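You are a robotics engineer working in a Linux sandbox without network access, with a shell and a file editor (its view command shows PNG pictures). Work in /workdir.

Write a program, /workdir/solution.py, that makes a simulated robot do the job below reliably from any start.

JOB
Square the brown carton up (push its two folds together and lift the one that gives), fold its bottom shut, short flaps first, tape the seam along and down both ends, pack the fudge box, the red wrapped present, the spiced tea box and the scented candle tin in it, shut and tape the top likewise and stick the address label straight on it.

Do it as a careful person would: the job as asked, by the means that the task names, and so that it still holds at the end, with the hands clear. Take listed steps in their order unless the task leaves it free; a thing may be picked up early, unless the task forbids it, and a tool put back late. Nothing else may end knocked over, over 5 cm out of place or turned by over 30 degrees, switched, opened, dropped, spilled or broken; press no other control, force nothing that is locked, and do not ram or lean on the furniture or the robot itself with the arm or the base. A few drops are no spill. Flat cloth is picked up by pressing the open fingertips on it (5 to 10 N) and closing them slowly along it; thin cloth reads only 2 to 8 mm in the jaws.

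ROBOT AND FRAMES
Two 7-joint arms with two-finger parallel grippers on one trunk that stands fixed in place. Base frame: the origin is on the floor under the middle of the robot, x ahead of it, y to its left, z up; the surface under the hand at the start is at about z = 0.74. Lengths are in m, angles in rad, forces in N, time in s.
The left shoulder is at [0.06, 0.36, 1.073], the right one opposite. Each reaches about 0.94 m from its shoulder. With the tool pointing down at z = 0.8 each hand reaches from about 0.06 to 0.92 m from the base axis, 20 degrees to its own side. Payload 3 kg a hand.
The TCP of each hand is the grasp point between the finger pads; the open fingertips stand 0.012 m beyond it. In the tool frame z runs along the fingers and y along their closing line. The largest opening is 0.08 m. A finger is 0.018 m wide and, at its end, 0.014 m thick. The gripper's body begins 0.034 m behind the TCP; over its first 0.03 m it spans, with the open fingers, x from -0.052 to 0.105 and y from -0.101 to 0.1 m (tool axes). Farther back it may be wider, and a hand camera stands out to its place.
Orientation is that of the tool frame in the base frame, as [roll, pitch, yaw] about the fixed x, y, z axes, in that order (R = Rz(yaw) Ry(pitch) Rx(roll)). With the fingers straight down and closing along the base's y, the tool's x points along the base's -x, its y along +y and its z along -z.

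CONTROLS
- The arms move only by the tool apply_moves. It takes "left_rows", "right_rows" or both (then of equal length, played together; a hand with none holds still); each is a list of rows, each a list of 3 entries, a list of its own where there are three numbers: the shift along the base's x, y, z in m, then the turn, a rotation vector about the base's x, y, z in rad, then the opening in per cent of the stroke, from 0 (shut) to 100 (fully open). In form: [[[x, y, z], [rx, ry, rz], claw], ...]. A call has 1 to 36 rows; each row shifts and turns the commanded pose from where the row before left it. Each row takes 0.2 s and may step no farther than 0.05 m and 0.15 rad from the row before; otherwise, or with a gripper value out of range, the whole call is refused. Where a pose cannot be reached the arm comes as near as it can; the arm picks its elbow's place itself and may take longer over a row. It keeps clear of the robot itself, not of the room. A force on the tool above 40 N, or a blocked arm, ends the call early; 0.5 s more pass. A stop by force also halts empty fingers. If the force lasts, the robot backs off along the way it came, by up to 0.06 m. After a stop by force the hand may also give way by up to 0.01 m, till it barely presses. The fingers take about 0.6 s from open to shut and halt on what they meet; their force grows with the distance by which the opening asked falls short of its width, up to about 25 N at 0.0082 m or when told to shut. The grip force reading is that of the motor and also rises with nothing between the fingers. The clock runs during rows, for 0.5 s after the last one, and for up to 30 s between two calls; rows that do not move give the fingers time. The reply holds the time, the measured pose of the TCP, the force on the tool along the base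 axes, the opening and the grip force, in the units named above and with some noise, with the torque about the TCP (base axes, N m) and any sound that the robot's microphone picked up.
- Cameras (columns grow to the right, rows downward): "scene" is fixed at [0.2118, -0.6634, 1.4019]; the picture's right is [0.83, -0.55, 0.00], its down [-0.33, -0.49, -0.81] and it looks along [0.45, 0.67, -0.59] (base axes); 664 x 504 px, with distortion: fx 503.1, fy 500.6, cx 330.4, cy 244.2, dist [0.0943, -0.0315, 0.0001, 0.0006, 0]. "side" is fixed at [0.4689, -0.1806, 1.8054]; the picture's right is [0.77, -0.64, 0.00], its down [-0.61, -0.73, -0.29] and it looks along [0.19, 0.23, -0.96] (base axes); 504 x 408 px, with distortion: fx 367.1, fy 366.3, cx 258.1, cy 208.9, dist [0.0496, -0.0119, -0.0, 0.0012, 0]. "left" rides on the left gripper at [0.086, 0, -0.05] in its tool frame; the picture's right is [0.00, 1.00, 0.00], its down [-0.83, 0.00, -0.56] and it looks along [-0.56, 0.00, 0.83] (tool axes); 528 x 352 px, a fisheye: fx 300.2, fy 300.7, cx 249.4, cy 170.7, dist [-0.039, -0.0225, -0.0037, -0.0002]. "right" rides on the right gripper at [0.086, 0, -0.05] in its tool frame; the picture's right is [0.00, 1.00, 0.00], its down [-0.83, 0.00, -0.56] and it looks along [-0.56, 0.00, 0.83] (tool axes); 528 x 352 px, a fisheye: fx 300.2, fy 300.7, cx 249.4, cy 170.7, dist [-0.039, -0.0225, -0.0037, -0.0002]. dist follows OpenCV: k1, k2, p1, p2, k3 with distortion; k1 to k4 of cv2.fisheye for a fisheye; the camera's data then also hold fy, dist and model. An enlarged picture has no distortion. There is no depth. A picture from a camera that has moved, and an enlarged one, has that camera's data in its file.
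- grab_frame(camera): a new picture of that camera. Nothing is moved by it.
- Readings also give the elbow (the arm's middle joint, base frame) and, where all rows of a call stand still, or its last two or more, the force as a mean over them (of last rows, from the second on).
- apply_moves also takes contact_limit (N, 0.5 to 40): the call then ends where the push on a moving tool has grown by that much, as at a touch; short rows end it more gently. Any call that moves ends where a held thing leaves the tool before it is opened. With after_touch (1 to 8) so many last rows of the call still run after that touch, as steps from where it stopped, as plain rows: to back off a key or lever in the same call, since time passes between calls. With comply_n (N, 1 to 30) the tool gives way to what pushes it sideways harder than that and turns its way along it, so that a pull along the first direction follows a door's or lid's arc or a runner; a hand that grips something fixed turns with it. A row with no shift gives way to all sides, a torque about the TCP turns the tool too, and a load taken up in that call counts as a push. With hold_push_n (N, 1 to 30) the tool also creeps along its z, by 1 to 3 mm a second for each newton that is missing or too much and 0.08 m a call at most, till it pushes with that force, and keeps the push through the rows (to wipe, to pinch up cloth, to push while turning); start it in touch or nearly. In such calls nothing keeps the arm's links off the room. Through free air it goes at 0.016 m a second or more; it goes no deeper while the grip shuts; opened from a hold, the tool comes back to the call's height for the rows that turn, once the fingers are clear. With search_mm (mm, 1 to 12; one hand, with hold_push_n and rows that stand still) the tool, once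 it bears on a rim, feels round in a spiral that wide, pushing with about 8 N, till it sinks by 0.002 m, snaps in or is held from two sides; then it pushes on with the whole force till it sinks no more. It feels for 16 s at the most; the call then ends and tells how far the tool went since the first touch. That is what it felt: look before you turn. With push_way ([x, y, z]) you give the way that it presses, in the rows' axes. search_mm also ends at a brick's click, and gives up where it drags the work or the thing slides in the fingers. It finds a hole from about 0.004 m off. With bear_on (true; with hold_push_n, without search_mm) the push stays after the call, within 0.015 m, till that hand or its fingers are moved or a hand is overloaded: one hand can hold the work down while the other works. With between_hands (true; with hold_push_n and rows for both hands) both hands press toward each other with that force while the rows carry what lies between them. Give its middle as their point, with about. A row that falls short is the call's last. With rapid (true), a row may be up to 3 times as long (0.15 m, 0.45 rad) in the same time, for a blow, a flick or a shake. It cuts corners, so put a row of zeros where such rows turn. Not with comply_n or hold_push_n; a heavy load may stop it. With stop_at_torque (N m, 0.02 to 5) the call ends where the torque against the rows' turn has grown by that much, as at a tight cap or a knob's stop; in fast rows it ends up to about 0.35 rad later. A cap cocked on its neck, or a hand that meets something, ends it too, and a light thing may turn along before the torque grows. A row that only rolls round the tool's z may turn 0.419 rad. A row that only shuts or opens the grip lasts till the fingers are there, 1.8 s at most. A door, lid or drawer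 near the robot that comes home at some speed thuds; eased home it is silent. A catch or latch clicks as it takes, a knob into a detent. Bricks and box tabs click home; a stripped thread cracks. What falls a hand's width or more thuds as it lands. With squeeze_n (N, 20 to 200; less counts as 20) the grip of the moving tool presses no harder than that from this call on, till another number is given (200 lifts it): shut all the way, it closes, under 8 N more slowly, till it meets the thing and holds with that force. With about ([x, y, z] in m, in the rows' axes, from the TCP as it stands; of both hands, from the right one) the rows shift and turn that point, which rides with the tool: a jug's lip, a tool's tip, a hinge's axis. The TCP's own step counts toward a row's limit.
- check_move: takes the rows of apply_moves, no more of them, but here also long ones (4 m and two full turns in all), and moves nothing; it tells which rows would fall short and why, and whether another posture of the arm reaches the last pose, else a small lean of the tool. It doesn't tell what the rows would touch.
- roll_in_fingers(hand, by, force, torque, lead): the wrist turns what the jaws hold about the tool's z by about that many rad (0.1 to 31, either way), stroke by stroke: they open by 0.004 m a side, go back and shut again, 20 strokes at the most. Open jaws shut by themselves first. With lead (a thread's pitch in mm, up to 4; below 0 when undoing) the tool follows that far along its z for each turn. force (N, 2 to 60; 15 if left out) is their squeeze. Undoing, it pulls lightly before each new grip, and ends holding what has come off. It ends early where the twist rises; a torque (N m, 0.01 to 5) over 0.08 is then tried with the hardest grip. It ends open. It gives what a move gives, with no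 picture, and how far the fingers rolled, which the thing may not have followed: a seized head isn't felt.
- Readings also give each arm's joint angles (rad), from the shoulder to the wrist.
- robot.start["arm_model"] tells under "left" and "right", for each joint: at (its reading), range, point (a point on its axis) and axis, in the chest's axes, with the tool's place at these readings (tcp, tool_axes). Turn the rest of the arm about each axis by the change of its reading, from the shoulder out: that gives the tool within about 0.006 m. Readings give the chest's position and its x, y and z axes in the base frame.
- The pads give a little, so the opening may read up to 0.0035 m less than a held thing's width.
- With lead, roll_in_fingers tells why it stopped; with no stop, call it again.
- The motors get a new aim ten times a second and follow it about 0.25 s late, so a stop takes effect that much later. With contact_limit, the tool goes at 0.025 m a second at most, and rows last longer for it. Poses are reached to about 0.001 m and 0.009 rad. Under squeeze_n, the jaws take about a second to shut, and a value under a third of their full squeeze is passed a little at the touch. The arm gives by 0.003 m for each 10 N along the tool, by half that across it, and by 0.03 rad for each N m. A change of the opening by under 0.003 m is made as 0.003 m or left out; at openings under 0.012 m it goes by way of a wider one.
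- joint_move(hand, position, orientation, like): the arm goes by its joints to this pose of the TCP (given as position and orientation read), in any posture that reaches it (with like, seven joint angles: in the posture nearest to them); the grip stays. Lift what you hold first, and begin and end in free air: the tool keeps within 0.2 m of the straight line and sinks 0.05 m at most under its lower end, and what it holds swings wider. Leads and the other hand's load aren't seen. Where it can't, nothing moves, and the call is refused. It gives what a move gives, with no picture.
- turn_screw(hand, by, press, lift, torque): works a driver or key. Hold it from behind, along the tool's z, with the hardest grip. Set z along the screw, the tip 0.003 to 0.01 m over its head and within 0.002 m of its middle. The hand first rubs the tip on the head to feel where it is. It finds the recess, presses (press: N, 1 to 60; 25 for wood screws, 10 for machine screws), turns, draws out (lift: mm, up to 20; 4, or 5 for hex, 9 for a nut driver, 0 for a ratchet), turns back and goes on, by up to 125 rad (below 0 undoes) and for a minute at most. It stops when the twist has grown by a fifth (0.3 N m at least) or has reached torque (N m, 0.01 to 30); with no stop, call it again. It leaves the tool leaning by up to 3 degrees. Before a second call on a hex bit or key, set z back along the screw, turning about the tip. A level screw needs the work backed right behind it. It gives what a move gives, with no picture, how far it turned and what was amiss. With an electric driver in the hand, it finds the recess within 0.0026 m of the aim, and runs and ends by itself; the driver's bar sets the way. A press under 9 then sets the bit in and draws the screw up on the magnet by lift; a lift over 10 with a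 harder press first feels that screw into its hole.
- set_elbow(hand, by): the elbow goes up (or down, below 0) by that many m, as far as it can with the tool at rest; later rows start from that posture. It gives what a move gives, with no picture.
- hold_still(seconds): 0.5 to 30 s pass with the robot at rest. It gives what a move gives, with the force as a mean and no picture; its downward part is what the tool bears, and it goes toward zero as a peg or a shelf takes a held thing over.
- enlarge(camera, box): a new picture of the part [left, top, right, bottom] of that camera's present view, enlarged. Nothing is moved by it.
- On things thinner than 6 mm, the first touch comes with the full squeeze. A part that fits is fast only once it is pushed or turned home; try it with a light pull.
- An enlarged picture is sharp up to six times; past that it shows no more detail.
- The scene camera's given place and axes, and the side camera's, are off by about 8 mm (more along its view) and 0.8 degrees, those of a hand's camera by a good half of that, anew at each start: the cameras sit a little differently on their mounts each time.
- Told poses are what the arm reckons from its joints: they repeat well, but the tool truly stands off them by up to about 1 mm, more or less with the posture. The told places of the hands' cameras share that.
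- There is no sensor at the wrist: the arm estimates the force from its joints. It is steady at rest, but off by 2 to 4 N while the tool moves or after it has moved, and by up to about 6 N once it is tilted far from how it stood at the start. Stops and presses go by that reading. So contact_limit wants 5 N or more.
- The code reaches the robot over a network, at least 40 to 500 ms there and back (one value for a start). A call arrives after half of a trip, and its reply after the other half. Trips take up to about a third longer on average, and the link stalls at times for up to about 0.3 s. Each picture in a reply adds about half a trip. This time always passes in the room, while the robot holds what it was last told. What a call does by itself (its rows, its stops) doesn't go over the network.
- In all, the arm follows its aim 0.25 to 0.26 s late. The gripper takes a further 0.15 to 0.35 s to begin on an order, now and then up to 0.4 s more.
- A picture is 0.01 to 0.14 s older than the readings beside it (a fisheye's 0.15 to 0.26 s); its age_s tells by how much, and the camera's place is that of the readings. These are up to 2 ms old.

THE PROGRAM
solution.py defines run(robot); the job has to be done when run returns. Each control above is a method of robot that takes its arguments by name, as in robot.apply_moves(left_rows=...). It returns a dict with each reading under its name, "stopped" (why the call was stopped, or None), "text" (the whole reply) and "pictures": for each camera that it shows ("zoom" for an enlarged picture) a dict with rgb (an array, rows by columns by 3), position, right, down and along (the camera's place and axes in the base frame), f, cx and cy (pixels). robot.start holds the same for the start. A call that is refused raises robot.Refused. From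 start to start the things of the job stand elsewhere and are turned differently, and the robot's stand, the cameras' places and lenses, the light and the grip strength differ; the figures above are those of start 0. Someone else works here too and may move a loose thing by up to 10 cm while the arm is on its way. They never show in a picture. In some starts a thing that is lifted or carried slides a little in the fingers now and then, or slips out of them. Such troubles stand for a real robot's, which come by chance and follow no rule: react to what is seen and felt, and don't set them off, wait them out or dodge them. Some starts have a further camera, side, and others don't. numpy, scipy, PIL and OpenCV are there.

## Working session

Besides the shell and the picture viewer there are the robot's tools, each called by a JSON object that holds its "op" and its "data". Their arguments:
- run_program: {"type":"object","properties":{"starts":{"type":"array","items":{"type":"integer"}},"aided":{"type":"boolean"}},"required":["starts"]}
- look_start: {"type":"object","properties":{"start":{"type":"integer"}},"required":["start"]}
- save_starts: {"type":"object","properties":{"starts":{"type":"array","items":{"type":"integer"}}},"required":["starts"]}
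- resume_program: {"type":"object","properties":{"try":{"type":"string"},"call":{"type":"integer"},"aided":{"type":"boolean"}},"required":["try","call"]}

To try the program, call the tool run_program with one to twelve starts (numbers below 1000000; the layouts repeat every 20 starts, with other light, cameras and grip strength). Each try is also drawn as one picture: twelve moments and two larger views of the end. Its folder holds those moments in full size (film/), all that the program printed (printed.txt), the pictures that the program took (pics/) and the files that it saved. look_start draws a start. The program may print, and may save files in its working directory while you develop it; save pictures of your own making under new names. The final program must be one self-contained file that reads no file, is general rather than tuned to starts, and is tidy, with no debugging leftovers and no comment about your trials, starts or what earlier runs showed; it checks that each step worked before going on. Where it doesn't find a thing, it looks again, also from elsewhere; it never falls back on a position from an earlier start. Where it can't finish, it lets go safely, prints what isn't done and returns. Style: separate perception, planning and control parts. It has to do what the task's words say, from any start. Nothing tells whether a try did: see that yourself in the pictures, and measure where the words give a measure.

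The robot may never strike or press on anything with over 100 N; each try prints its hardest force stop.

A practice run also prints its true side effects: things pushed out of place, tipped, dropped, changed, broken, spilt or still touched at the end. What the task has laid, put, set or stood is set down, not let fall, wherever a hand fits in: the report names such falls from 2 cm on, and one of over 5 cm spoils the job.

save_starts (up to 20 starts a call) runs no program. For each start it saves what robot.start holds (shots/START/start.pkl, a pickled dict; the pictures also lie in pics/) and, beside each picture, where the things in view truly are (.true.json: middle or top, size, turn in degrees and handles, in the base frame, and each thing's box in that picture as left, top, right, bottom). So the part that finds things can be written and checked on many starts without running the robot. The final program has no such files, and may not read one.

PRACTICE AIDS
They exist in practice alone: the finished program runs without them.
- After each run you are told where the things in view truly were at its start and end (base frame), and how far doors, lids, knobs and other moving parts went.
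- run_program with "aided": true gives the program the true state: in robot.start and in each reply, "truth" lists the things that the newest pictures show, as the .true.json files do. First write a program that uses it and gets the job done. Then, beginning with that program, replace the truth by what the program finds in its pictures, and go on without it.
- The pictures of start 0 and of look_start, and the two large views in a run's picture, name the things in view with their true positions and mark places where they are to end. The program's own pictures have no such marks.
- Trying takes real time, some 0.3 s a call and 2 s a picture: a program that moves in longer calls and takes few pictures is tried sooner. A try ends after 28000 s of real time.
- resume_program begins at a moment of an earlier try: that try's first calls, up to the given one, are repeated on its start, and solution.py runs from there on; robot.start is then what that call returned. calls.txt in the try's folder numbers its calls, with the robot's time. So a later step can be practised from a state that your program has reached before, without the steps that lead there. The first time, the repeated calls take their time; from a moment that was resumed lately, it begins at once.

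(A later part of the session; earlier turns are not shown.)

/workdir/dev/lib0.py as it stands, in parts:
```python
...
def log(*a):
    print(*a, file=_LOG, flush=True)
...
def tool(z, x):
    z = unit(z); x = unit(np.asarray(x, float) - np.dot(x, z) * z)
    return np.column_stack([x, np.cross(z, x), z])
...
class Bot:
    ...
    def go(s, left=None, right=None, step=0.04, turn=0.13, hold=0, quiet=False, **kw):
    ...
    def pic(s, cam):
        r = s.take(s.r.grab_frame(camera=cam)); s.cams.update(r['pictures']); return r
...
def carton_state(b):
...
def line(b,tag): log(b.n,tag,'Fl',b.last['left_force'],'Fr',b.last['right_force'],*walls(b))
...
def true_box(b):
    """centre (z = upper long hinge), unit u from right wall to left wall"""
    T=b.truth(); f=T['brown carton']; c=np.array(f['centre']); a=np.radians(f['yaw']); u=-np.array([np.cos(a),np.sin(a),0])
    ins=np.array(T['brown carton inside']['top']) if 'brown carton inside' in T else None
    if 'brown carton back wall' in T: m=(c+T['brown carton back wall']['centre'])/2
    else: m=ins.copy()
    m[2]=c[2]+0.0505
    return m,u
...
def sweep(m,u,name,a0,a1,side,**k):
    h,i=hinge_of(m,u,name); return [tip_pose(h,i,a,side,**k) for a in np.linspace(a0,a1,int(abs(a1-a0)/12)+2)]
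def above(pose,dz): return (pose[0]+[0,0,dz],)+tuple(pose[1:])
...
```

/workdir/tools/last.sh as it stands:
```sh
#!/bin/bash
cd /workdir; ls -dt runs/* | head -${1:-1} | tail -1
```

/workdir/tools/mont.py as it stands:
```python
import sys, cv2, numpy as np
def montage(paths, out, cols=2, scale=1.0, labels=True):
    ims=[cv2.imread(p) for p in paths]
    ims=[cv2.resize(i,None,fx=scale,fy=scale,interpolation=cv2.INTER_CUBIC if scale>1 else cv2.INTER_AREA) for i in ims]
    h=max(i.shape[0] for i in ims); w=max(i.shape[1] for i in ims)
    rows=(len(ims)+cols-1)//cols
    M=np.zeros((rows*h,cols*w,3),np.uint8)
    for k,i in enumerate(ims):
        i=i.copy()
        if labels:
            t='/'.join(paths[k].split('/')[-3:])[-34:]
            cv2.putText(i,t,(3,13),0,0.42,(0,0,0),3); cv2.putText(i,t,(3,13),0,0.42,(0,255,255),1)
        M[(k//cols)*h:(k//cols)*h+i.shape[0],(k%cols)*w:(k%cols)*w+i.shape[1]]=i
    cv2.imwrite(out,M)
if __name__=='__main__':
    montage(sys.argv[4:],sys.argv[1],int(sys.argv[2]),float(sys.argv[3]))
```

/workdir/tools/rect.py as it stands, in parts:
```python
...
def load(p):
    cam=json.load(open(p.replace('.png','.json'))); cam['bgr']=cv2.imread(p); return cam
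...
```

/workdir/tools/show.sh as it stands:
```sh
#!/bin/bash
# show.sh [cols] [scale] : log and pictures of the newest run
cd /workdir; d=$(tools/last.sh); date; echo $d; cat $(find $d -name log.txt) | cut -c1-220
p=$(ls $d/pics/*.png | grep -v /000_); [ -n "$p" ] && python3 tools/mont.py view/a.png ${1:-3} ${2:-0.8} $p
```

```bash
cd /workdir; tools/show.sh 2 0.9
```

```text
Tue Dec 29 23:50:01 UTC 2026
runs/022_start9
[ 0.5965 -0.1135  0.9165] [ 0.8746 -0.4848 -0.    ]
[1 t=241.8] 
    l p[0.6753 0.0271 0.921 ] e[0. 0. 0.] re0.000 F[1.2 1.3 1.1] T[ 0.1   0.16 -0.06] o0.0563 g0
    r p[ 0.581  -0.145   0.8782] e[0. 0. 0.] re0.000 F[-5.2 -0.7 11.3] T[-0.11 -0.42  0.06] o0.0000 g26
[{'name': 'brown carton front bottom flap', 'centre': [0.655, -0.015, 0.913], 'handles': [[0.701, -0.007, 0.91]], 'moves': 'turns', 'axis': [0.87, -0.49, 0.0], 'pivot': [0.637, -0.048, 0.917], 'now': -95.7, 'shut_open': 
3 -72 Fl [4.6, 4.4, 1.8] Fr [-4.9, -1.1, 10.8] [87.4] [0.637, -0.048, 0.866] 90 151.0
    C[0.637, -0.048, 0.866] yaw151.0 tilt90 bW=92.6 bb=-81.4 bt=1.8 fb=-97.6 ft=-0.2 lW=87.4 lb=96.6 rW=87.4 rb=98.1
0.07500200410288814 0.005900000000000016
4 -66 Fl [1.0, 1.6, -0.9] Fr [-3.5, 0.3, 9.7] [87.4] [0.637, -0.048, 0.866] 90 151.0
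    C[0.637, -0.048, 0.866] yaw151.0 tilt90 bW=92.6 bb=-81.4 bt=1.5 fb=-92.9 ft=0.1 lW=87.4 lb=96.6 rW=87.4 rb=98.1
0.07092273492538297 0.013500000000000068
6 -60 Fl [0.4, -1.0, 0.6] Fr [-3.0, 0.8, 9.5] [87.4] [0.637, -0.048, 0.866] 90 151.0
    C[0.637, -0.048, 0.866] yaw151.0 tilt90 bW=92.6 bb=-81.4 bt=1.3 fb=-87.5 ft=0.2 lW=87.4 lb=96.6 rW=87.4 rb=98.1
0.06810593315121426 0.020100000000000007
7 -54 Fl [1.7, -0.3, 0.0] Fr [-3.3, 0.6, 9.7] [87.4] [0.637, -0.048, 0.866] 90 151.0
    C[0.637, -0.048, 0.866] yaw151.0 tilt90 bW=92.6 bb=-81.4 bt=1.3 fb=-81.7 ft=0.2 lW=87.4 lb=96.6 rW=87.4 rb=98.2
0.06376427806156724 0.026700000000000057
9 -48 Fl [2.6, -0.6, -0.6] Fr [-3.5, 0.3, 9.9] [87.4] [0.637, -0.048, 0.866] 90 151.0
    C[0.637, -0.048, 0.866] yaw151.0 tilt90 bW=92.6 bb=-81.4 bt=1.3 fb=-75.4 ft=0.2 lW=87.4 lb=96.6 rW=87.4 rb=98.2
0.05892733220299054 0.03310000000000002
10 -40 Fl [2.8, -0.9, -1.0] Fr [-3.3, 0.7, 9.8] [87.4] [0.637, -0.048, 0.866] 90 151.0
    C[0.637, -0.048, 0.866] yaw151.0 tilt90 bW=92.6 bb=-81.4 bt=1.3 fb=-72.1 ft=0.2 lW=87.4 lb=96.6 rW=87.4 rb=98.2
0.05130306562559912 0.03959999999999997
```

View /workdir/view/a.png

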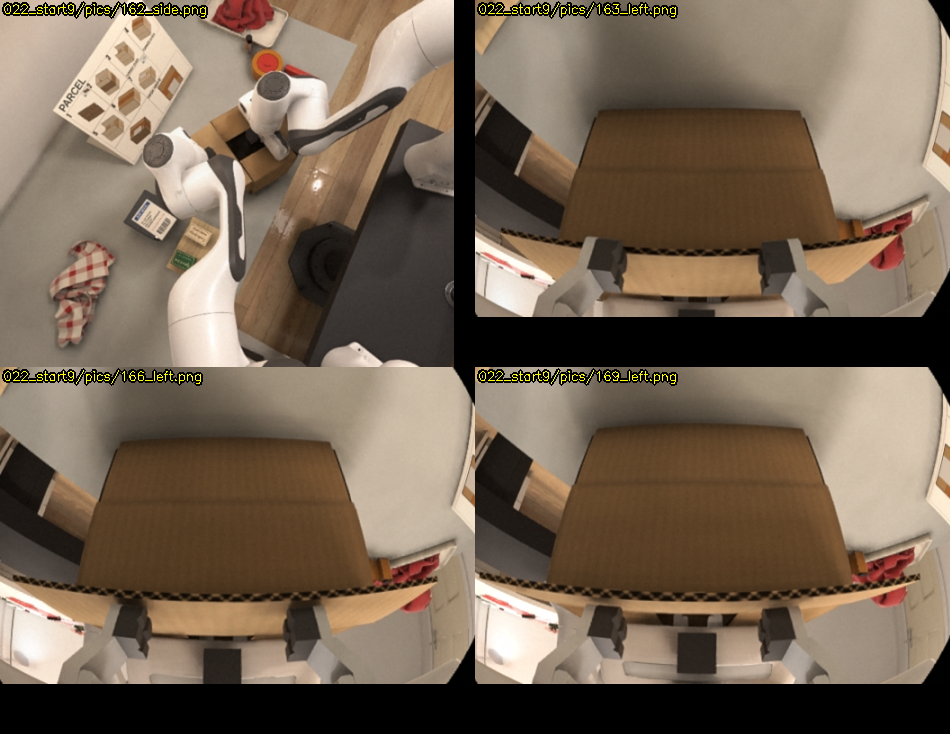

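```bash
cd /workdir; ls; ls dev tools runs; cat dev/lib0.py
```

```text
__pycache__
dev
pics
runs
shots
solution.py
start0
tools
view
dev:
e1.py
e10.py
e11.py
e12.py
e13.py
e14.py
e15.py
e16.py
e17.py
e2.py
e3.py
e4.py
e5.py
e6.py
e7.py
e8.py
e9.py
lib0.py

runs:
002_start0
003_start9
004_start9
005_start9
006_start9
007_start9
008_start9
009_start9
010_start9
011_start9
012_start9
013_start9
014_start9
015_start9
016_start9
017_start9
018_start9
019_start9
020_start9
021_start9
022_start9

tools:
ik.py
last.sh
mk.sh
mont.py
rect.py
show.sh
import time, json, pickle
import numpy as np, cv2
from scipy.spatial.transform import Rotation as Rot
np.set_printoptions(precision=4, suppress=True, linewidth=170)
X, Y, Z = np.eye(3)
_LOG = open('log.txt', 'w')
def log(*a):
    print(*a, file=_LOG, flush=True)
def unit(v):
    v = np.asarray(v, float); return v / np.linalg.norm(v)
def rot(axis, deg):
    return Rot.from_rotvec(unit(axis) * np.radians(deg)).as_matrix()
def tool(z, x):
    z = unit(z); x = unit(np.asarray(x, float) - np.dot(x, z) * z)
    return np.column_stack([x, np.cross(z, x), z])
DOWN = tool(-Z, -X)

class Bot:
    def __init__(s, robot):
        s.r = robot; s.last = robot.start; s.p = {}; s.R = {}; s.g = {}
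        for h in ('left', 'right'):
            s.sync(h); s.g[h] = min(100, robot.start[h + '_opening'] / 0.08 * 100)
        s.n = 0; s.cams = dict(robot.start.get('pictures') or {})
    def meas(s, h):
        return np.array(s.last[h + '_position'], float), Rot.from_euler('xyz', s.last[h + '_orientation']).as_matrix()
    def sync(s, h):
        s.p[h], s.R[h] = s.meas(h)
    def take(s, r):
        s.last = {**s.last, **r}; s.n += 1; return r
    def rows(s, h, way, counts):
        p, R, g = s.p[h], s.R[h], s.g[h]; out = []
        for (p1, R1, g1), n in zip(way, counts):
            dp = (p1 - p) / n; dr = Rot.from_matrix(R1 @ R.T).as_rotvec() / n
            for k in range(n): out.append([dp.tolist(), dr.tolist(), float(g1)])
            p, R, g = p1, R1, g1
        return out, (p, R, g)
    def fill(s, h, way):
        p, R, g = s.p[h], s.R[h], s.g[h]; out = []
        for w in way:
            w = tuple(w) + (None,) * (3 - len(w))
            p = p if w[0] is None else np.asarray(w[0], float); R = R if w[1] is None else w[1]; g = g if w[2] is None else w[2]
            out.append((p, R, g))
        return out
    def go(s, left=None, right=None, step=0.04, turn=0.13, hold=0, quiet=False, **kw):
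        ways = {h: s.fill(h, w if isinstance(w, list) else [w]) for h, w in (('left', left), ('right', right)) if w is not None}
        m = max(len(w) for w in ways.values())
        for h in ways: ways[h] += [ways[h][-1]] * (m - len(ways[h]))
        counts = [1] * m
        for h, w in ways.items():
            p, R = s.p[h], s.R[h]
            for i, (p1, R1, _) in enumerate(w):
                counts[i] = max(counts[i], int(np.ceil(np.linalg.norm(p1 - p) / step - 1e-6)), int(np.ceil(Rot.from_matrix(R1 @ R.T).magnitude() / turn - 1e-6)))
                p, R = p1, R1
        rows = {}; ends = {}
        for h, w in ways.items():
            rows[h], ends[h] = s.rows(h, w, counts)
            rows[h] += [[[0, 0, 0], [0, 0, 0], float(ends[h][2])]] * hold
        N = sum(counts) + hold
        for i in range(0, N, 36):
            r = s.take(s.r.apply_moves(**{h + '_rows': rows[h][i:i + 36] for h in rows}, **kw))
            extra = [l for l in r['text'].split('\n') if not l.startswith(('time', 'left_', 'right_', 'chest', 'left joints', 'right joints', 'stops so far'))]
            if extra and not r['stopped']: log('  NOTE', s.n, extra)
            if r['stopped'] or any('short' in l for l in extra):
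                for h in rows: s.sync(h); s.g[h] = ends[h][2]
                if not quiet: log('  STOP', s.n, r['stopped'])
                return r
        for h in rows: s.p[h], s.R[h], s.g[h] = ends[h]
        return r
    def st(s, tag='', hands=('left', 'right')):
        L = s.last; o = '[%d t=%.1f] %s' % (s.n, L['time'], tag)
        for h in hands:
            p, R = s.meas(h)
            o += '\n    %s p%s e%s re%.3f F%s T%s o%.4f g%.0f' % (h[0], p, np.round((p - s.p[h]) * 1000, 1), Rot.from_matrix(R @ s.R[h].T).magnitude(), np.array(L[h + '_force']), np.array(L[h + '_torque']), L[h + '_opening'], L[h + '_grip_force'])
        log(o)
    def pic(s, cam):
        r = s.take(s.r.grab_frame(camera=cam)); s.cams.update(r['pictures']); return r
    def zoom(s, cam, box):
        return s.take(s.r.enlarge(camera=cam, box=[int(b) for b in box]))
    def truth(s):
        return {t['name']: t for t in s.last.get('truth', [])}

def project(cam, P):
    P = np.atleast_2d(P) - np.asarray(cam['position'])
    x, y, z = P @ np.asarray(cam['right']), P @ np.asarray(cam['down']), P @ np.asarray(cam['along'])
    fx = cam['f']; fy = cam.get('fy', fx); model = cam.get('model')
    if model == 'fisheye':
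        r = np.hypot(x, y) + 1e-12; t = np.arctan2(r, z); k = cam['dist']
        d = t * (1 + k[0] * t**2 + k[1] * t**4 + k[2] * t**6 + k[3] * t**8); u, v = x / r * d, y / r * d
    else:
        u, v = x / z, y / z
        if model:
            k1, k2, p1, p2, k3 = cam['dist']; r2 = u * u + v * v; f = 1 + k1 * r2 + k2 * r2**2 + k3 * r2**3
            u, v = u * f + 2 * p1 * u * v + p2 * (r2 + 2 * u * u), v * f + p1 * (r2 + 2 * v * v) + 2 * p2 * u * v
    return np.stack([fx * u + cam['cx'], fy * v + cam['cy']], -1)

def carton_state(b):
    T = b.truth(); o = []
    c = T.get('brown carton')
    if c: o.append('C%s yaw%s tilt%s' % (c['centre'], c['yaw'], c['tilt']))
    for n, t in T.items():
        if n.startswith('brown carton ') and 'now' in t:
            o.append('%s=%.1f' % (''.join(w[0] for w in n.split()[2:-1]) + ('W' if n.endswith('wall') else ''), t['now']))
    log('    ' + ' '.join(o[:1] + sorted(o[1:])))

CAM_AT = np.array([0.086, 0, -0.05])
def cam_of(b, h):
    p, R = b.meas(h)
    return dict(position=p + R @ CAM_AT, right=R @ Y, down=R @ unit([-0.8264, 0, -0.5632]), along=R @ unit([-0.5632, 0, 0.8264]), **{k: b.cams[h][k] for k in ('f', 'fy', 'cx', 'cy', 'dist', 'model')})
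def zoom_at(b, name, P, half):
    if name not in b.cams: b.pic(name)
    cam = cam_of(b, name) if name in ('left', 'right') else b.cams[name]
    H, W = b.cams[name]['rgb'].shape[:2]
    c = project(cam, P)[0]; h = min(H / 2 - 1, cam['f'] * half / np.linalg.norm(np.asarray(P) - cam['position']))
    w = h * W / H
    c = np.clip(c, [w, h], [W - w, H - h])
    return b.zoom(name, [c[0] - w, c[1] - h, c[0] + w, c[1] + h])

def thing(b, name):
    t = b.truth().get(name)
    return t and (t['centre'], t['yaw'], t['tilt'])
GRIP = np.array([-0.042, -0.017, 0]); ROLLER = np.array([0.141, -0.050, 0])
def gun_hand(c, Rg):
    return (np.asarray(c) + Rg @ (GRIP - ROLLER), Rg @ DOWN)
def names(b): log('   ', [(t['name'], t.get('centre'), t.get('size')) for t in b.last.get('truth', []) if 'tape' in t['name']])
def look_pose(eye, target):
    a = unit(np.asarray(target, float) - eye); h = unit([a[0], a[1], 0]); r = np.cross(Z, h)
    d = np.cross(a, r)
    R = np.column_stack([-0.8264 * d - 0.5632 * a, r, -0.5632 * d + 0.8264 * a])
    return np.asarray(eye) - R @ CAM_AT, R
up = lambda a: rot(Y, a) @ rot(X, 90)
def walls(b):
    T=b.truth(); w=[(180-T[n]['now'] if 'back' in n else T[n]['now']) for n in T if n.endswith('wall')]; c=T.get('brown carton',{})
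    return w[:1], c.get('centre'), c.get('tilt'), c.get('yaw')
def line(b,tag): log(b.n,tag,'Fl',b.last['left_force'],'Fr',b.last['right_force'],*walls(b))
def foot(b):
    T=b.truth(); return T['brown carton'].get('foot_top_z'), [(n[13:],t['centre']) for n,t in T.items() if n.endswith('wall')]
def true_box(b):
    """centre (z = upper long hinge), unit u from right wall to left wall"""
    T=b.truth(); f=T['brown carton']; c=np.array(f['centre']); a=np.radians(f['yaw']); u=-np.array([np.cos(a),np.sin(a),0])
    ins=np.array(T['brown carton inside']['top']) if 'brown carton inside' in T else None
    if 'brown carton back wall' in T: m=(c+T['brown carton back wall']['centre'])/2
    else: m=ins.copy()
    m[2]=c[2]+0.0505
    return m,u
def arc(hinge,inward,r,deg):
    """point on the outer face of a flap and that face's normal"""
    t=np.radians(deg); d=np.sin(t)*inward+np.cos(t)*Z; n=-np.cos(t)*inward+np.sin(t)*Z
    return hinge+r*d+0.00175*n, n
FL=0.075
def tip_pose(hinge,inward,deg,side,lean=18,overlap=0.018,off=0,g=70):
    """side=+1: finger outside, folding in; side=-1: finger inside, spreading"""
    t=np.radians(deg); d=np.sin(t)*inward+np.cos(t)*Z; n=-np.cos(t)*inward+np.sin(t)*Z
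    l=np.radians(lean); w=np.cos(l)*Z-np.sin(l)*inward; out=-np.cos(l)*inward-np.sin(l)*Z
    if side*(deg+lean)<0: tip=hinge+FL*d+side*out*(0.0108+off)-w*overlap
    else: tip=hinge+(FL-overlap)*d+side*n*(0.0108+off)
    return (tip+0.004*w,tool(-w,out),g)
def hinge_of(m,u,name):
    v=np.cross(Z,u)
    return dict(A=(m+0.0768*v,-v),B=(m-0.0768*v,v),N=(m-0.1118*u-[0,0,0.004],u),F=(m+0.1118*u-[0,0,0.004],-u))[name]
def sweep(m,u,name,a0,a1,side,**k):
    h,i=hinge_of(m,u,name); return [tip_pose(h,i,a,side,**k) for a in np.linspace(a0,a1,int(abs(a1-a0)/12)+2)]
def above(pose,dz): return (pose[0]+[0,0,dz],)+tuple(pose[1:])
def carry(b,target,yaw):
    m,u=true_box(b); v=np.cross(Z,u)
    R=tool(-Z,-u); p=m+0.0768*v+[0,0,0.062]
    b.go(left=(p+[0,0,0.08],R,40)); b.go(left=(p,)); b.go(left=(None,None,0),hold=2)
    u=rot(Z,yaw)@X; v=np.cross(Z,u); q=np.array([*target,p[2]])+0.0768*v
    b.go(left=[(p+[0,0,0.02],),(q+[0,0,0.02],tool(-Z,-u)),(q,)],step=0.02,turn=0.08); b.go(left=(None,None,40),hold=2)
    b.go(left=(q+[0,0,0.08],))
```

```bash
cd /workdir; cat dev/e16.py; echo ------; cat dev/e15.py; echo -----; cat tools/show.sh tools/mk.sh tools/last.sh
```

```text
def run(robot):
    b = Bot(robot); b.g=dict(left=70,right=70)
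    b.pic('side'); m,u=true_box(b); v=np.cross(Z,u); log(m,u)
    RH=tool(-Z,-v); H=m-0.036*v
    A=sweep(m,u,'A',-72,-72,1,off=0.008)[0]
    b.go(right=(H+[0,0,0.06],RH,0),left=above(A,0.08),hold=2); 
    for dz in (-0.01,-0.025,-0.034,-0.038,-0.042):
        b.go(right=(H+[0,0,dz],),step=0.01,hold=1); line(b,'H %.3f'%dz); carton_state(b)
        if b.last['right_force'][2]>16: break
    b.go(left=A); last=-72
    for a in (-40,0,25,50):
        r=b.go(left=sweep(m,u,'A',last,a,1,lean=25)); line(b,a); carton_state(b); last=a
        if r['stopped']: return
    b.pic('side'); b.pic('left')
    b.go(right=(H+[0,0,0.05]-0.015*v,),step=0.02); line(b,'H up'); carton_state(b)
    B=sweep(m,u,'B',-72,-72,1,off=0.008)[0]
    b.go(right=above(B,0.05),left=sweep(m,u,'A',50,93,1,lean=25)); line(b,'A shut'); carton_state(b)
    b.go(right=B); last=-72
    for a in (-40,0,25,50,75,92):
        r=b.go(right=sweep(m,u,'B',last,a,1,lean=25)); line(b,a); carton_state(b); last=a
        if r['stopped']: return
    b.pic('side')
    b.go(left=sweep(m,u,'A',90,30,1,lean=25),right=sweep(m,u,'B',90,30,1,lean=25)); carton_state(b)
    b.go(left=(b.p['left']+[0,0.05,0.1],),right=(b.p['right']+[0,-0.05,0.1],)); b.pic('side'); carton_state(b)
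------
def run(robot):
    b = Bot(robot); b.g=dict(left=0,right=0)
    b.go(right=(b.p['right']+[-0.03,0,0.12],)); b.go(right=([0.5,-0.35,1.1],tool(-Z,-Y))); b.pic('side')
    carry(b,(0.60,-0.11),-30); b.go(left=([0.6,0.15,1.12],tool(-Z,Y))); b.pic('side'); carton_state(b)
    m,u=true_box(b); v=np.cross(Z,u); log(m,u)
    A=sweep(m,u,'A',0,0,-1,off=0.006)[0]; B=sweep(m,u,'B',0,0,-1,off=0.006)[0]
    b.go(left=above(A,0.05),right=above(B,0.05)); b.go(left=A,right=B); b.st('inside')
    last=0
    for a in (-45,-90,-110,-130):
        r=b.go(left=sweep(m,u,'A',last,a,-1),right=sweep(m,u,'B',last,a,-1)); line(b,a); carton_state(b); last=a
        if r['stopped']: break
    b.pic('side')
    b.go(left=sweep(m,u,'A',last,-50,-1,off=0.003),right=sweep(m,u,'B',last,-50,-1,off=0.003)); carton_state(b)
    b.go(left=(b.p['left']+[0,0.05,0.1],),right=(b.p['right']+[0,-0.05,0.1],)); b.pic('side'); carton_state(b)
-----
#!/bin/bash
# show.sh [cols] [scale] : log and pictures of the newest run
cd /workdir; d=$(tools/last.sh); date; echo $d; cat $(find $d -name log.txt) | cut -c1-220
p=$(ls $d/pics/*.png | grep -v /000_); [ -n "$p" ] && python3 tools/mont.py view/a.png ${1:-3} ${2:-0.8} $p
#!/bin/bash
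cd /workdir; cat "$@" > solution.py; python3 -m py_compile solution.py
#!/bin/bash
cd /workdir; ls -dt runs/* | head -${1:-1} | tail -1
```

View /workdir/start0/pics/000_scene.png

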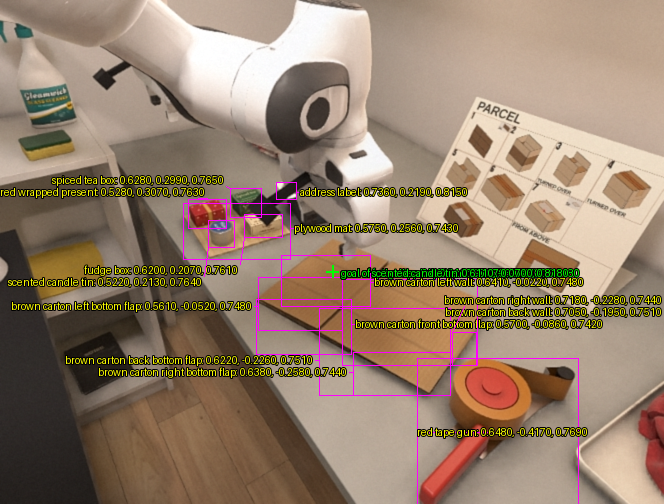

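```bash
cd /workdir; cat dev/e10.py; echo ------; cat dev/e11.py; echo -----; cat dev/e12.py; echo; ls runs/021_start9 runs/021_start9/*; python3 -c "
import json
T=json.load(open('shots/9/000_side.true.json')) if False else None
"; ls shots/9 shots/9/*
```

```text
def run(robot):
    b = Bot(robot)
    RL=tool(-Z,Y); RR=tool(-Z,-Y)
    b.go(right=([0.55,-0.33,0.92],RR,70),left=([0.624,-0.11,0.80],DOWN,100))
    b.go(left=([0.624,-0.11,0.7585],),step=0.01,hold=2); line(b,'press')
    b.go(left=([0.58,-0.085,0.7585],),step=0.01); line(b,'drag')
    b.go(left=([0.58,-0.085,0.83],))
    c=walls(b)[1]; x=c[0]; yE=c[1]-0.11
    def hand(s,c,lean,d):
        R=rot(X,-s*lean)@(RL if s>0 else RR)
        return (np.asarray(c)-R@[-0.009,0,0.012-d],R,70)
    def at(th,tau,pre,ll,lr,dz=0,pitch=0,yE=yE):
        t,u=np.radians([tau,th-tau])
        L=np.array([x,yE+0.22*np.cos(t)+0.001-pre,0.7455+0.22*np.sin(t)+dz]); Rf=np.array([x,yE-0.15*np.cos(u)+pre,0.745+0.15*np.sin(u)+dz])
        hs=[hand(1,L,ll,0.006),hand(-1,Rf,lr,0.0045)]
        if pitch:
            m=(L+Rf)/2; Q=rot(Y,pitch); hs=[(m+Q@(p-m),Q@R,g) for p,R,g in hs]
        return dict(left=hs[0],right=hs[1])
    a=at(0,0,-0.005,-10,2)
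    b.go(**{h:(p+[0,0,0.08],R,g) for h,(p,R,g) in a.items()}); b.go(**a); line(b,'down'); b.pic('left')
    for th,tau,pre,ll,lr in ((0,0,.012,-10,2),(1,1,.012,-10,2),(2,2,.012,-10,2),(4,4,.012,-10,2),(8,8,.012,-10,2),(15,12,.008,-5,2),(25,15,.003,0,5),(40,16,0,10,10),(60,24,0,20,20),(75,30,0,35,30),(90,34,0,45,35)):
        b.go(**at(th,tau,pre,ll,lr),step=0.008,turn=0.06); line(b,th)
    b.pic('scene'); b.pic('left'); b.pic('right')
------
def run(robot):
    b = Bot(robot); b.g=dict(left=70,right=70)
    b.pic('side')
    def both(f,**k): return b.go(**{h:f(h,b.p[h],b.R[h]) for h in ('left','right')},**k)
    sg=dict(left=1,right=-1)
    both(lambda h,p,R:(p-[0,sg[h]*0.008,-0.04],R),step=0.01); line(b,'up')
    for k in range(3):
        m=(b.p['left']+b.p['right'])/2; Q=rot(Y,30)
        both(lambda h,p,R:(m+Q@(p-m),Q@R),turn=0.06); line(b,'rot')
    b.pic('side'); log(foot(b)); b.st()
    z=walls(b)[1][2]
    both(lambda h,p,R:(p-[0,0,z-0.74-0.1265],R),step=0.008); line(b,'down'); log(foot(b))
    for depth in (0.012,0.024,0.036,0.048,0.06):
        both(lambda h,p,R:(p-[0,sg[h]*depth,0],R),step=0.008); line(b,'in %.3f'%depth); carton_state(b)
        both(lambda h,p,R:(p+[0,sg[h]*(depth+0.02),0],R),step=0.008); line(b,'   out')
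        both(lambda h,p,R:(p-[0,sg[h]*0.02,0],R),step=0.008)
    b.pic('side'); b.pic('left'); b.pic('right')
-----
def run(robot):
    b = Bot(robot); b.g=dict(left=70,right=70)
    b.go(left=(b.p['left']+[0.02,0.03,0.0],),right=(b.p['right']+[0.02,-0.03,0.0],))
    b.go(left=(b.p['left']+[0,0,0.2],),right=(b.p['right']+[0,0,0.2],))
    b.go(left=([0.6,0.15,1.1],DOWN,0),right=([0.5,-0.35,1.1],DOWN,0)); b.pic('side'); carton_state(b)
    m,u=true_box(b); log(m,u); v=np.cross(Z,u)
    def at(deg,r,off=0):
        o={}
        for h,s in (('left',1),('right',-1)):
            inward=-s*u; R=tool(inward-Z,v)
            p,n=arc(m+s*0.10825*u-[0,0,0.004],inward,r,deg)
            # lowest corner of the shut fingertips against the face
            y=R[:,1]; sup=0.012*abs(R[:,2]@n)+0.014*abs(y@n)
            o[h]=(p+n*(sup+off),R,0)
        return o
    a=at(0,0.04,0.02); b.go(**{h:(p+[0,0,0.12],R,g) for h,(p,R,g) in a.items()}); b.go(**a); b.st('ready'); carton_state(b)
    last=0
    for top in (40,90,120,135,145):
        seq=[at(d,np.interp(d,[0,90],[0.04,0.032])) for d in np.linspace(last,top,int((top-last)/10)+2)]
        b.go(**{h:[s[h] for s in seq] for h in ('left','right')},hold=2); line(b,'fold %d'%top); carton_state(b)
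        if top==135: b.pic('side'); b.pic('left')
        last=max(top-60,0)
        seq=[at(d,np.interp(d,[0,90],[0.04,0.032]),0.004) for d in np.linspace(top,last,5)]
        b.go(**{h:[s[h] for s in seq] for h in ('left','right')},hold=2); line(b,'   back'); carton_state(b)
    b.go(left=(b.p['left']+[0,0,0.15],),right=(b.p['right']+[0,0,0.15],)); b.pic('side'); carton_state(b)

runs/021_start9/calls.txt
runs/021_start9/film.png
runs/021_start9/log.txt
runs/021_start9/printed.txt
runs/021_start9/solution.py

runs/021_start9:
calls.txt
film
film.png
log.txt
pics
printed.txt
solution.py

runs/021_start9/film:
00_188s.png
01_198s.png
02_198s.png
03_211s.png
04_223s.png
05_223s.png
06_236s.png
07_236s.png
08_249s.png
09_264s.png
10_264s.png
11_273s.png

runs/021_start9/pics:
151_side.json
151_side.png
165_side.json
165_side.png
166_left.json
166_left.png
177_side.json
177_side.png
180_side.json
180_side.png
shots/9/start.pkl

shots/9:
pics
start.pkl

shots/9/pics:
000_left.json
000_left.png
000_left.true.json
000_right.json
000_right.png
000_right.true.json
000_scene.json
000_scene.png
000_scene.true.json
000_side.json
000_side.png
000_side.true.json
```

```bash
cd /workdir; cat > dev/e18.py <<'EOF'
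def run(robot):
    b = Bot(robot); b.g=dict(left=70,right=70)
    b.pic('side'); m,u=true_box(b); v=np.cross(Z,u); log(m,u)
    RH=tool(-Z,-v); H=m-0.036*v
    A=sweep(m,u,'A',-72,-72,1,off=0.025,lean=25)[0]
    b.go(right=(H+[0,0,0.06],RH,0),left=above(A,0.08),hold=2); 
    for dz in (-0.01,-0.025,-0.034,-0.038,-0.042):
        b.go(right=(H+[0,0,dz],),step=0.01,hold=1); line(b,'H %.3f'%dz); carton_state(b)
        if b.last['right_force'][2]>16: break
    b.go(left=A); last=-72; carton_state(b)
    for a in (-40,0,25,50):
        r=b.go(left=sweep(m,u,'A',last,a,1,lean=25)); line(b,a); carton_state(b); last=a
        if r['stopped']: return
    b.pic('side'); b.pic('left')
    b.go(right=(H+[0,0,0.05]-0.015*v,),step=0.02); line(b,'H up'); carton_state(b)
    B=sweep(m,u,'B',-72,-72,1,off=0.025,lean=25)[0]
    b.go(right=above(B,0.05),left=sweep(m,u,'A',50,93,1,lean=25)); line(b,'A shut'); carton_state(b)
    b.go(right=B,left=sweep(m,u,'A',93,30,1,lean=25,off=0.002)); last=-72; carton_state(b)
    b.go(left=(b.p['left']+[0,0.05,0.1],))
    for a in (-40,0,25,50,75,92):
        r=b.go(right=sweep(m,u,'B',last,a,1,lean=25)); line(b,a); carton_state(b); last=a
        if r['stopped']: return
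    b.pic('side')
    b.go(right=sweep(m,u,'B',90,30,1,lean=25,off=0.002)); carton_state(b)
    b.go(right=(b.p['right']+[0,-0.05,0.1],)); b.pic('side'); carton_state(b)
EOF
tools/mk.sh dev/lib0.py dev/e18.py; cat dev/e8.py; echo ----; cat dev/e9.py; echo; cat dev/e7.py
```

```text
def run(robot):
    b = Bot(robot)
    G=np.array([0.649,-0.42,0.769]); Rg=rot(Z,10)
    p=G+Rg@GRIP
    b.go(right=(p+[0,0,0.1],Rg@DOWN,50), left=([0.63,0.03,0.80],tool(-Z,Y),60))
    b.go(right=(p,),step=0.025); b.go(right=(None,None,0),hold=3); b.st('grip',['right'])
    b.go(right=(p+[0,0,0.15],),step=0.02,hold=3); b.st('lift',['right']); b.pic('right'); log(thing(b,'red tape gun'))
    b.go(left=([0.63,0.03,0.755],),step=0.01)
    up=lambda a: rot(Y,a)@rot(X,90)
    b.go(right=gun_hand([0.72,-0.2,0.85],up(50)),hold=3); b.st('upright'); b.pic('right'); log(thing(b,'red tape gun'),b.last['right_joint angles'])
    b.go(right=gun_hand([0.72,-0.2,0.78],up(50)))
    b.go(right=gun_hand([0.72,-0.2,0.74],up(50)),step=0.003,contact_limit=5); b.st('touch',['right'])
    c=b.p['right']-up(50)@(GRIP-ROLLER); log(c)
    c=c-[0,0,0.004]
    b.go(right=gun_hand(c,up(50)),hold=3); b.st('press',['right']); b.pic('right'); log(thing(b,'red tape gun'))
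    for k in range(4):
        c=c-[0.03,0,0]
        b.go(right=gun_hand(c,up(50)),step=0.006); b.st('drag',['right']); log(thing(b,'red tape gun'), thing(b,'brown carton'))
    b.pic('right'); b.pic('scene'); zoom_at(b,'side',c,0.15); names(b)
----
def run(robot):
    b = Bot(robot)
    b.g['right']=0
    c=b.p['right']-up(50)@(GRIP-ROLLER); log(c)
    b.go(right=gun_hand(c+[0,0,0.04],up(50)), left=(b.p['left']+[0,0,0.1],))
    b.go(left=look_pose([0.74,0.06,0.92],[0.66,-0.2,0.76])+(100,))
    b.pic('left')
    for a,y,press in ((90,-0.15,0.006),(125,-0.21,0.005),(25,-0.27,0.008)):
        b.go(right=gun_hand([0.67,y,0.80],up(a)))
        b.go(right=gun_hand([0.67,y,0.765],up(a)),step=0.01)
        c=np.array([0.67,y,0.765-press])
        b.go(right=gun_hand(c,up(a)),step=0.003,hold=4); b.st('press %d'%a,['right'])
        zoom_at(b,'left',c,0.06)
        c=c-[0.07,0,0]
        b.go(right=gun_hand(c,up(a)),step=0.006); b.st('drag',['right']); log(thing(b,'red tape gun'), thing(b,'brown carton'))
        zoom_at(b,'left',c+[0.03,0,0],0.08)
        b.go(right=gun_hand(c+[0,0,0.03],up(a)),step=0.006); b.st('lift',['right']);  log(thing(b,'brown carton'))

def run(robot):
    b = Bot(robot)
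    G=np.array([0.649,-0.42,0.769]); Rg=rot(Z,10)
    Rc=rot(Y,34.27)@DOWN   # camera looks straight down
    for gx,gy,h in ((-0.09,-0.017,0.22),(0.025,0.0,0.22),(0.13,-0.035,0.16)):
        c=G+Rg@[gx,gy,h]; R=Rg@Rc
        b.go(right=(c-R@CAM_AT,R,100)); b.st('',['right'])
        b.zoom('right',[100,40,400,300])
    # side view
    R=Rg@rot(X,-56+8)@tool(-Z,Y); c=G+Rg@[0,0.30,0.045]
    b.go(right=(c-R@CAM_AT+[0,0,0.1],R,100)); b.go(right=(c-R@CAM_AT,R,100)); b.st('',['right'])
    b.zoom('right',[80,70,420,270])
```

{"op": "resume_program", "data": {"try": "020_start9", "call": 112, "aided": true}}

```text
start 9: the program ran to its end; ended at 276 s after 28 calls; force stops 0; side effects: none; picture: runs/023_start9/film.png
truly, at the start (base frame, m): brown carton middle [0.624, -0.055, 0.742], turned -90.0 degrees; fudge box middle [0.627, 0.199, 0.761], turned -2.0 degrees; brown carton inside top [0.579, -0.055, 0.818], turned -90.0 degrees; red wrapped present middle [0.529, 0.293, 0.763], turned 0.0 degrees; spiced tea box middle [0.629, 0.291, 0.765], turned 3.0 degrees; scented candle tin middle [0.529, 0.199, 0.764], turned -90.0 degrees; address label middle [0.753, 0.21, 0.815], turned -90.0 degrees; brown carton back wall middle [0.624, -0.205, 0.751], turned to 178.0 degrees (shut 90.0, open 0.0); brown carton back top flap middle [0.713, -0.205, 0.751], turned to 0.0 degrees (shut 90.0, open 0.0); brown carton right wall middle [0.624, -0.24, 0.744], turned to 2.0 degrees (shut 90.0, open 0.0); brown carton right top flap middle [0.709, -0.24, 0.744], turned to -0.0 degrees (shut 90.0, open 0.0); plywood mat middle [0.579, 0.245, 0.743], turned -90.0 degrees; brown carton back bottom flap middle [0.535, -0.205, 0.751], turned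 to 0.0 degrees (shut 90.0, open 0.0); brown carton right bottom flap middle [0.539, -0.24, 0.744], turned to -0.0 degrees (shut 90.0, open 0.0); brown carton front top flap middle [0.713, -0.055, 0.742], turned to 0.0 degrees (shut 90.0, open 0.0); brown carton left wall middle [0.624, -0.02, 0.748], turned to 2.0 degrees (shut 90.0, open 0.0)
truly, at the end (base frame, m): brown carton middle [0.688, 0.046, 0.866], turned 151.0 degrees; fudge box middle [0.627, 0.2, 0.761], turned -2.0 degrees; brown carton inside top [0.651, -0.021, 0.911], turned 151.0 degrees; red wrapped present middle [0.529, 0.293, 0.763], turned 0.0 degrees; spiced tea box middle [0.629, 0.291, 0.765], turned 3.0 degrees; scented candle tin middle [0.529, 0.199, 0.764], turned -90.0 degrees; address label middle [0.763, 0.221, 0.815], turned -97.0 degrees; brown carton front bottom flap middle [0.68, 0.031, 0.951], turned to 26.7 degrees (shut 90.0, open 0.0); brown carton right bottom flap middle [0.582, 0.015, 0.92], turned to 79.2 degrees (shut 90.0, open 0.0); brown carton back bottom flap middle [0.592, -0.115, 0.934], turned to -63.1 degrees (shut 90.0, open 0.0); brown carton left bottom flap middle [0.713, -0.054, 0.915], turned to 88.1 degrees (shut 90.0, open 0.0); brown carton back wall middle [0.608, -0.085, 0.866], turned to 92.5 degrees (shut 90.0, open 0.0); brown carton right wall middle [0.55, 0.034, 0.866], turned to 87.5 degrees (shut 90.0, open 0.0); brown carton left wall middle [0.746, -0.074, 0.866], turned to 87.5 degrees (shut 90.0, open 0.0); brown carton right top flap middle [0.551, 0.034, 0.782], turned to 0.4 degrees (shut 90.0, open 0.0); brown carton back top flap middle [0.609, -0.084, 0.778], turned to 1.6 degrees (shut 90.0, open 0.0)
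truly, parts that move: brown carton back wall turns from 90 (shut) to 0 (open) degrees: 178 at the start, 92.5 to 178 on the way, 92.5 at the end; brown carton back top flap turns from 90 (shut) to 0 (open) degrees: 0 at the start, 0 to 4.5 on the way, 1.6 at the end; brown carton right wall turns from 90 (shut) to 0 (open) degrees: 2 at the start, 2 to 87.5 on the way, 87.5 at the end; brown carton right top flap turns from 90 (shut) to 0 (open) degrees: -0 at the start, -0 to 0.4 on the way, 0.4 at the end; brown carton back bottom flap turns from 90 (shut) to 0 (open) degrees: 0 at the start, -82.1 to 0 on the way, -63.1 at the end; brown carton right bottom flap turns from 90 (shut) to 0 (open) degrees: -0 at the start, -0 to 99.3 on the way, 79.2 at the end; brown carton front top flap turns from 90 (shut) to 0 (open) degrees: 0 at the start, -1.3 to 1.6 on the way, 0.5 at the end; brown carton left wall turns from 90 (shut) to 0 (open) degrees: 2 at the start, 2 to 87.5 on the way, 87.5 at the end
```

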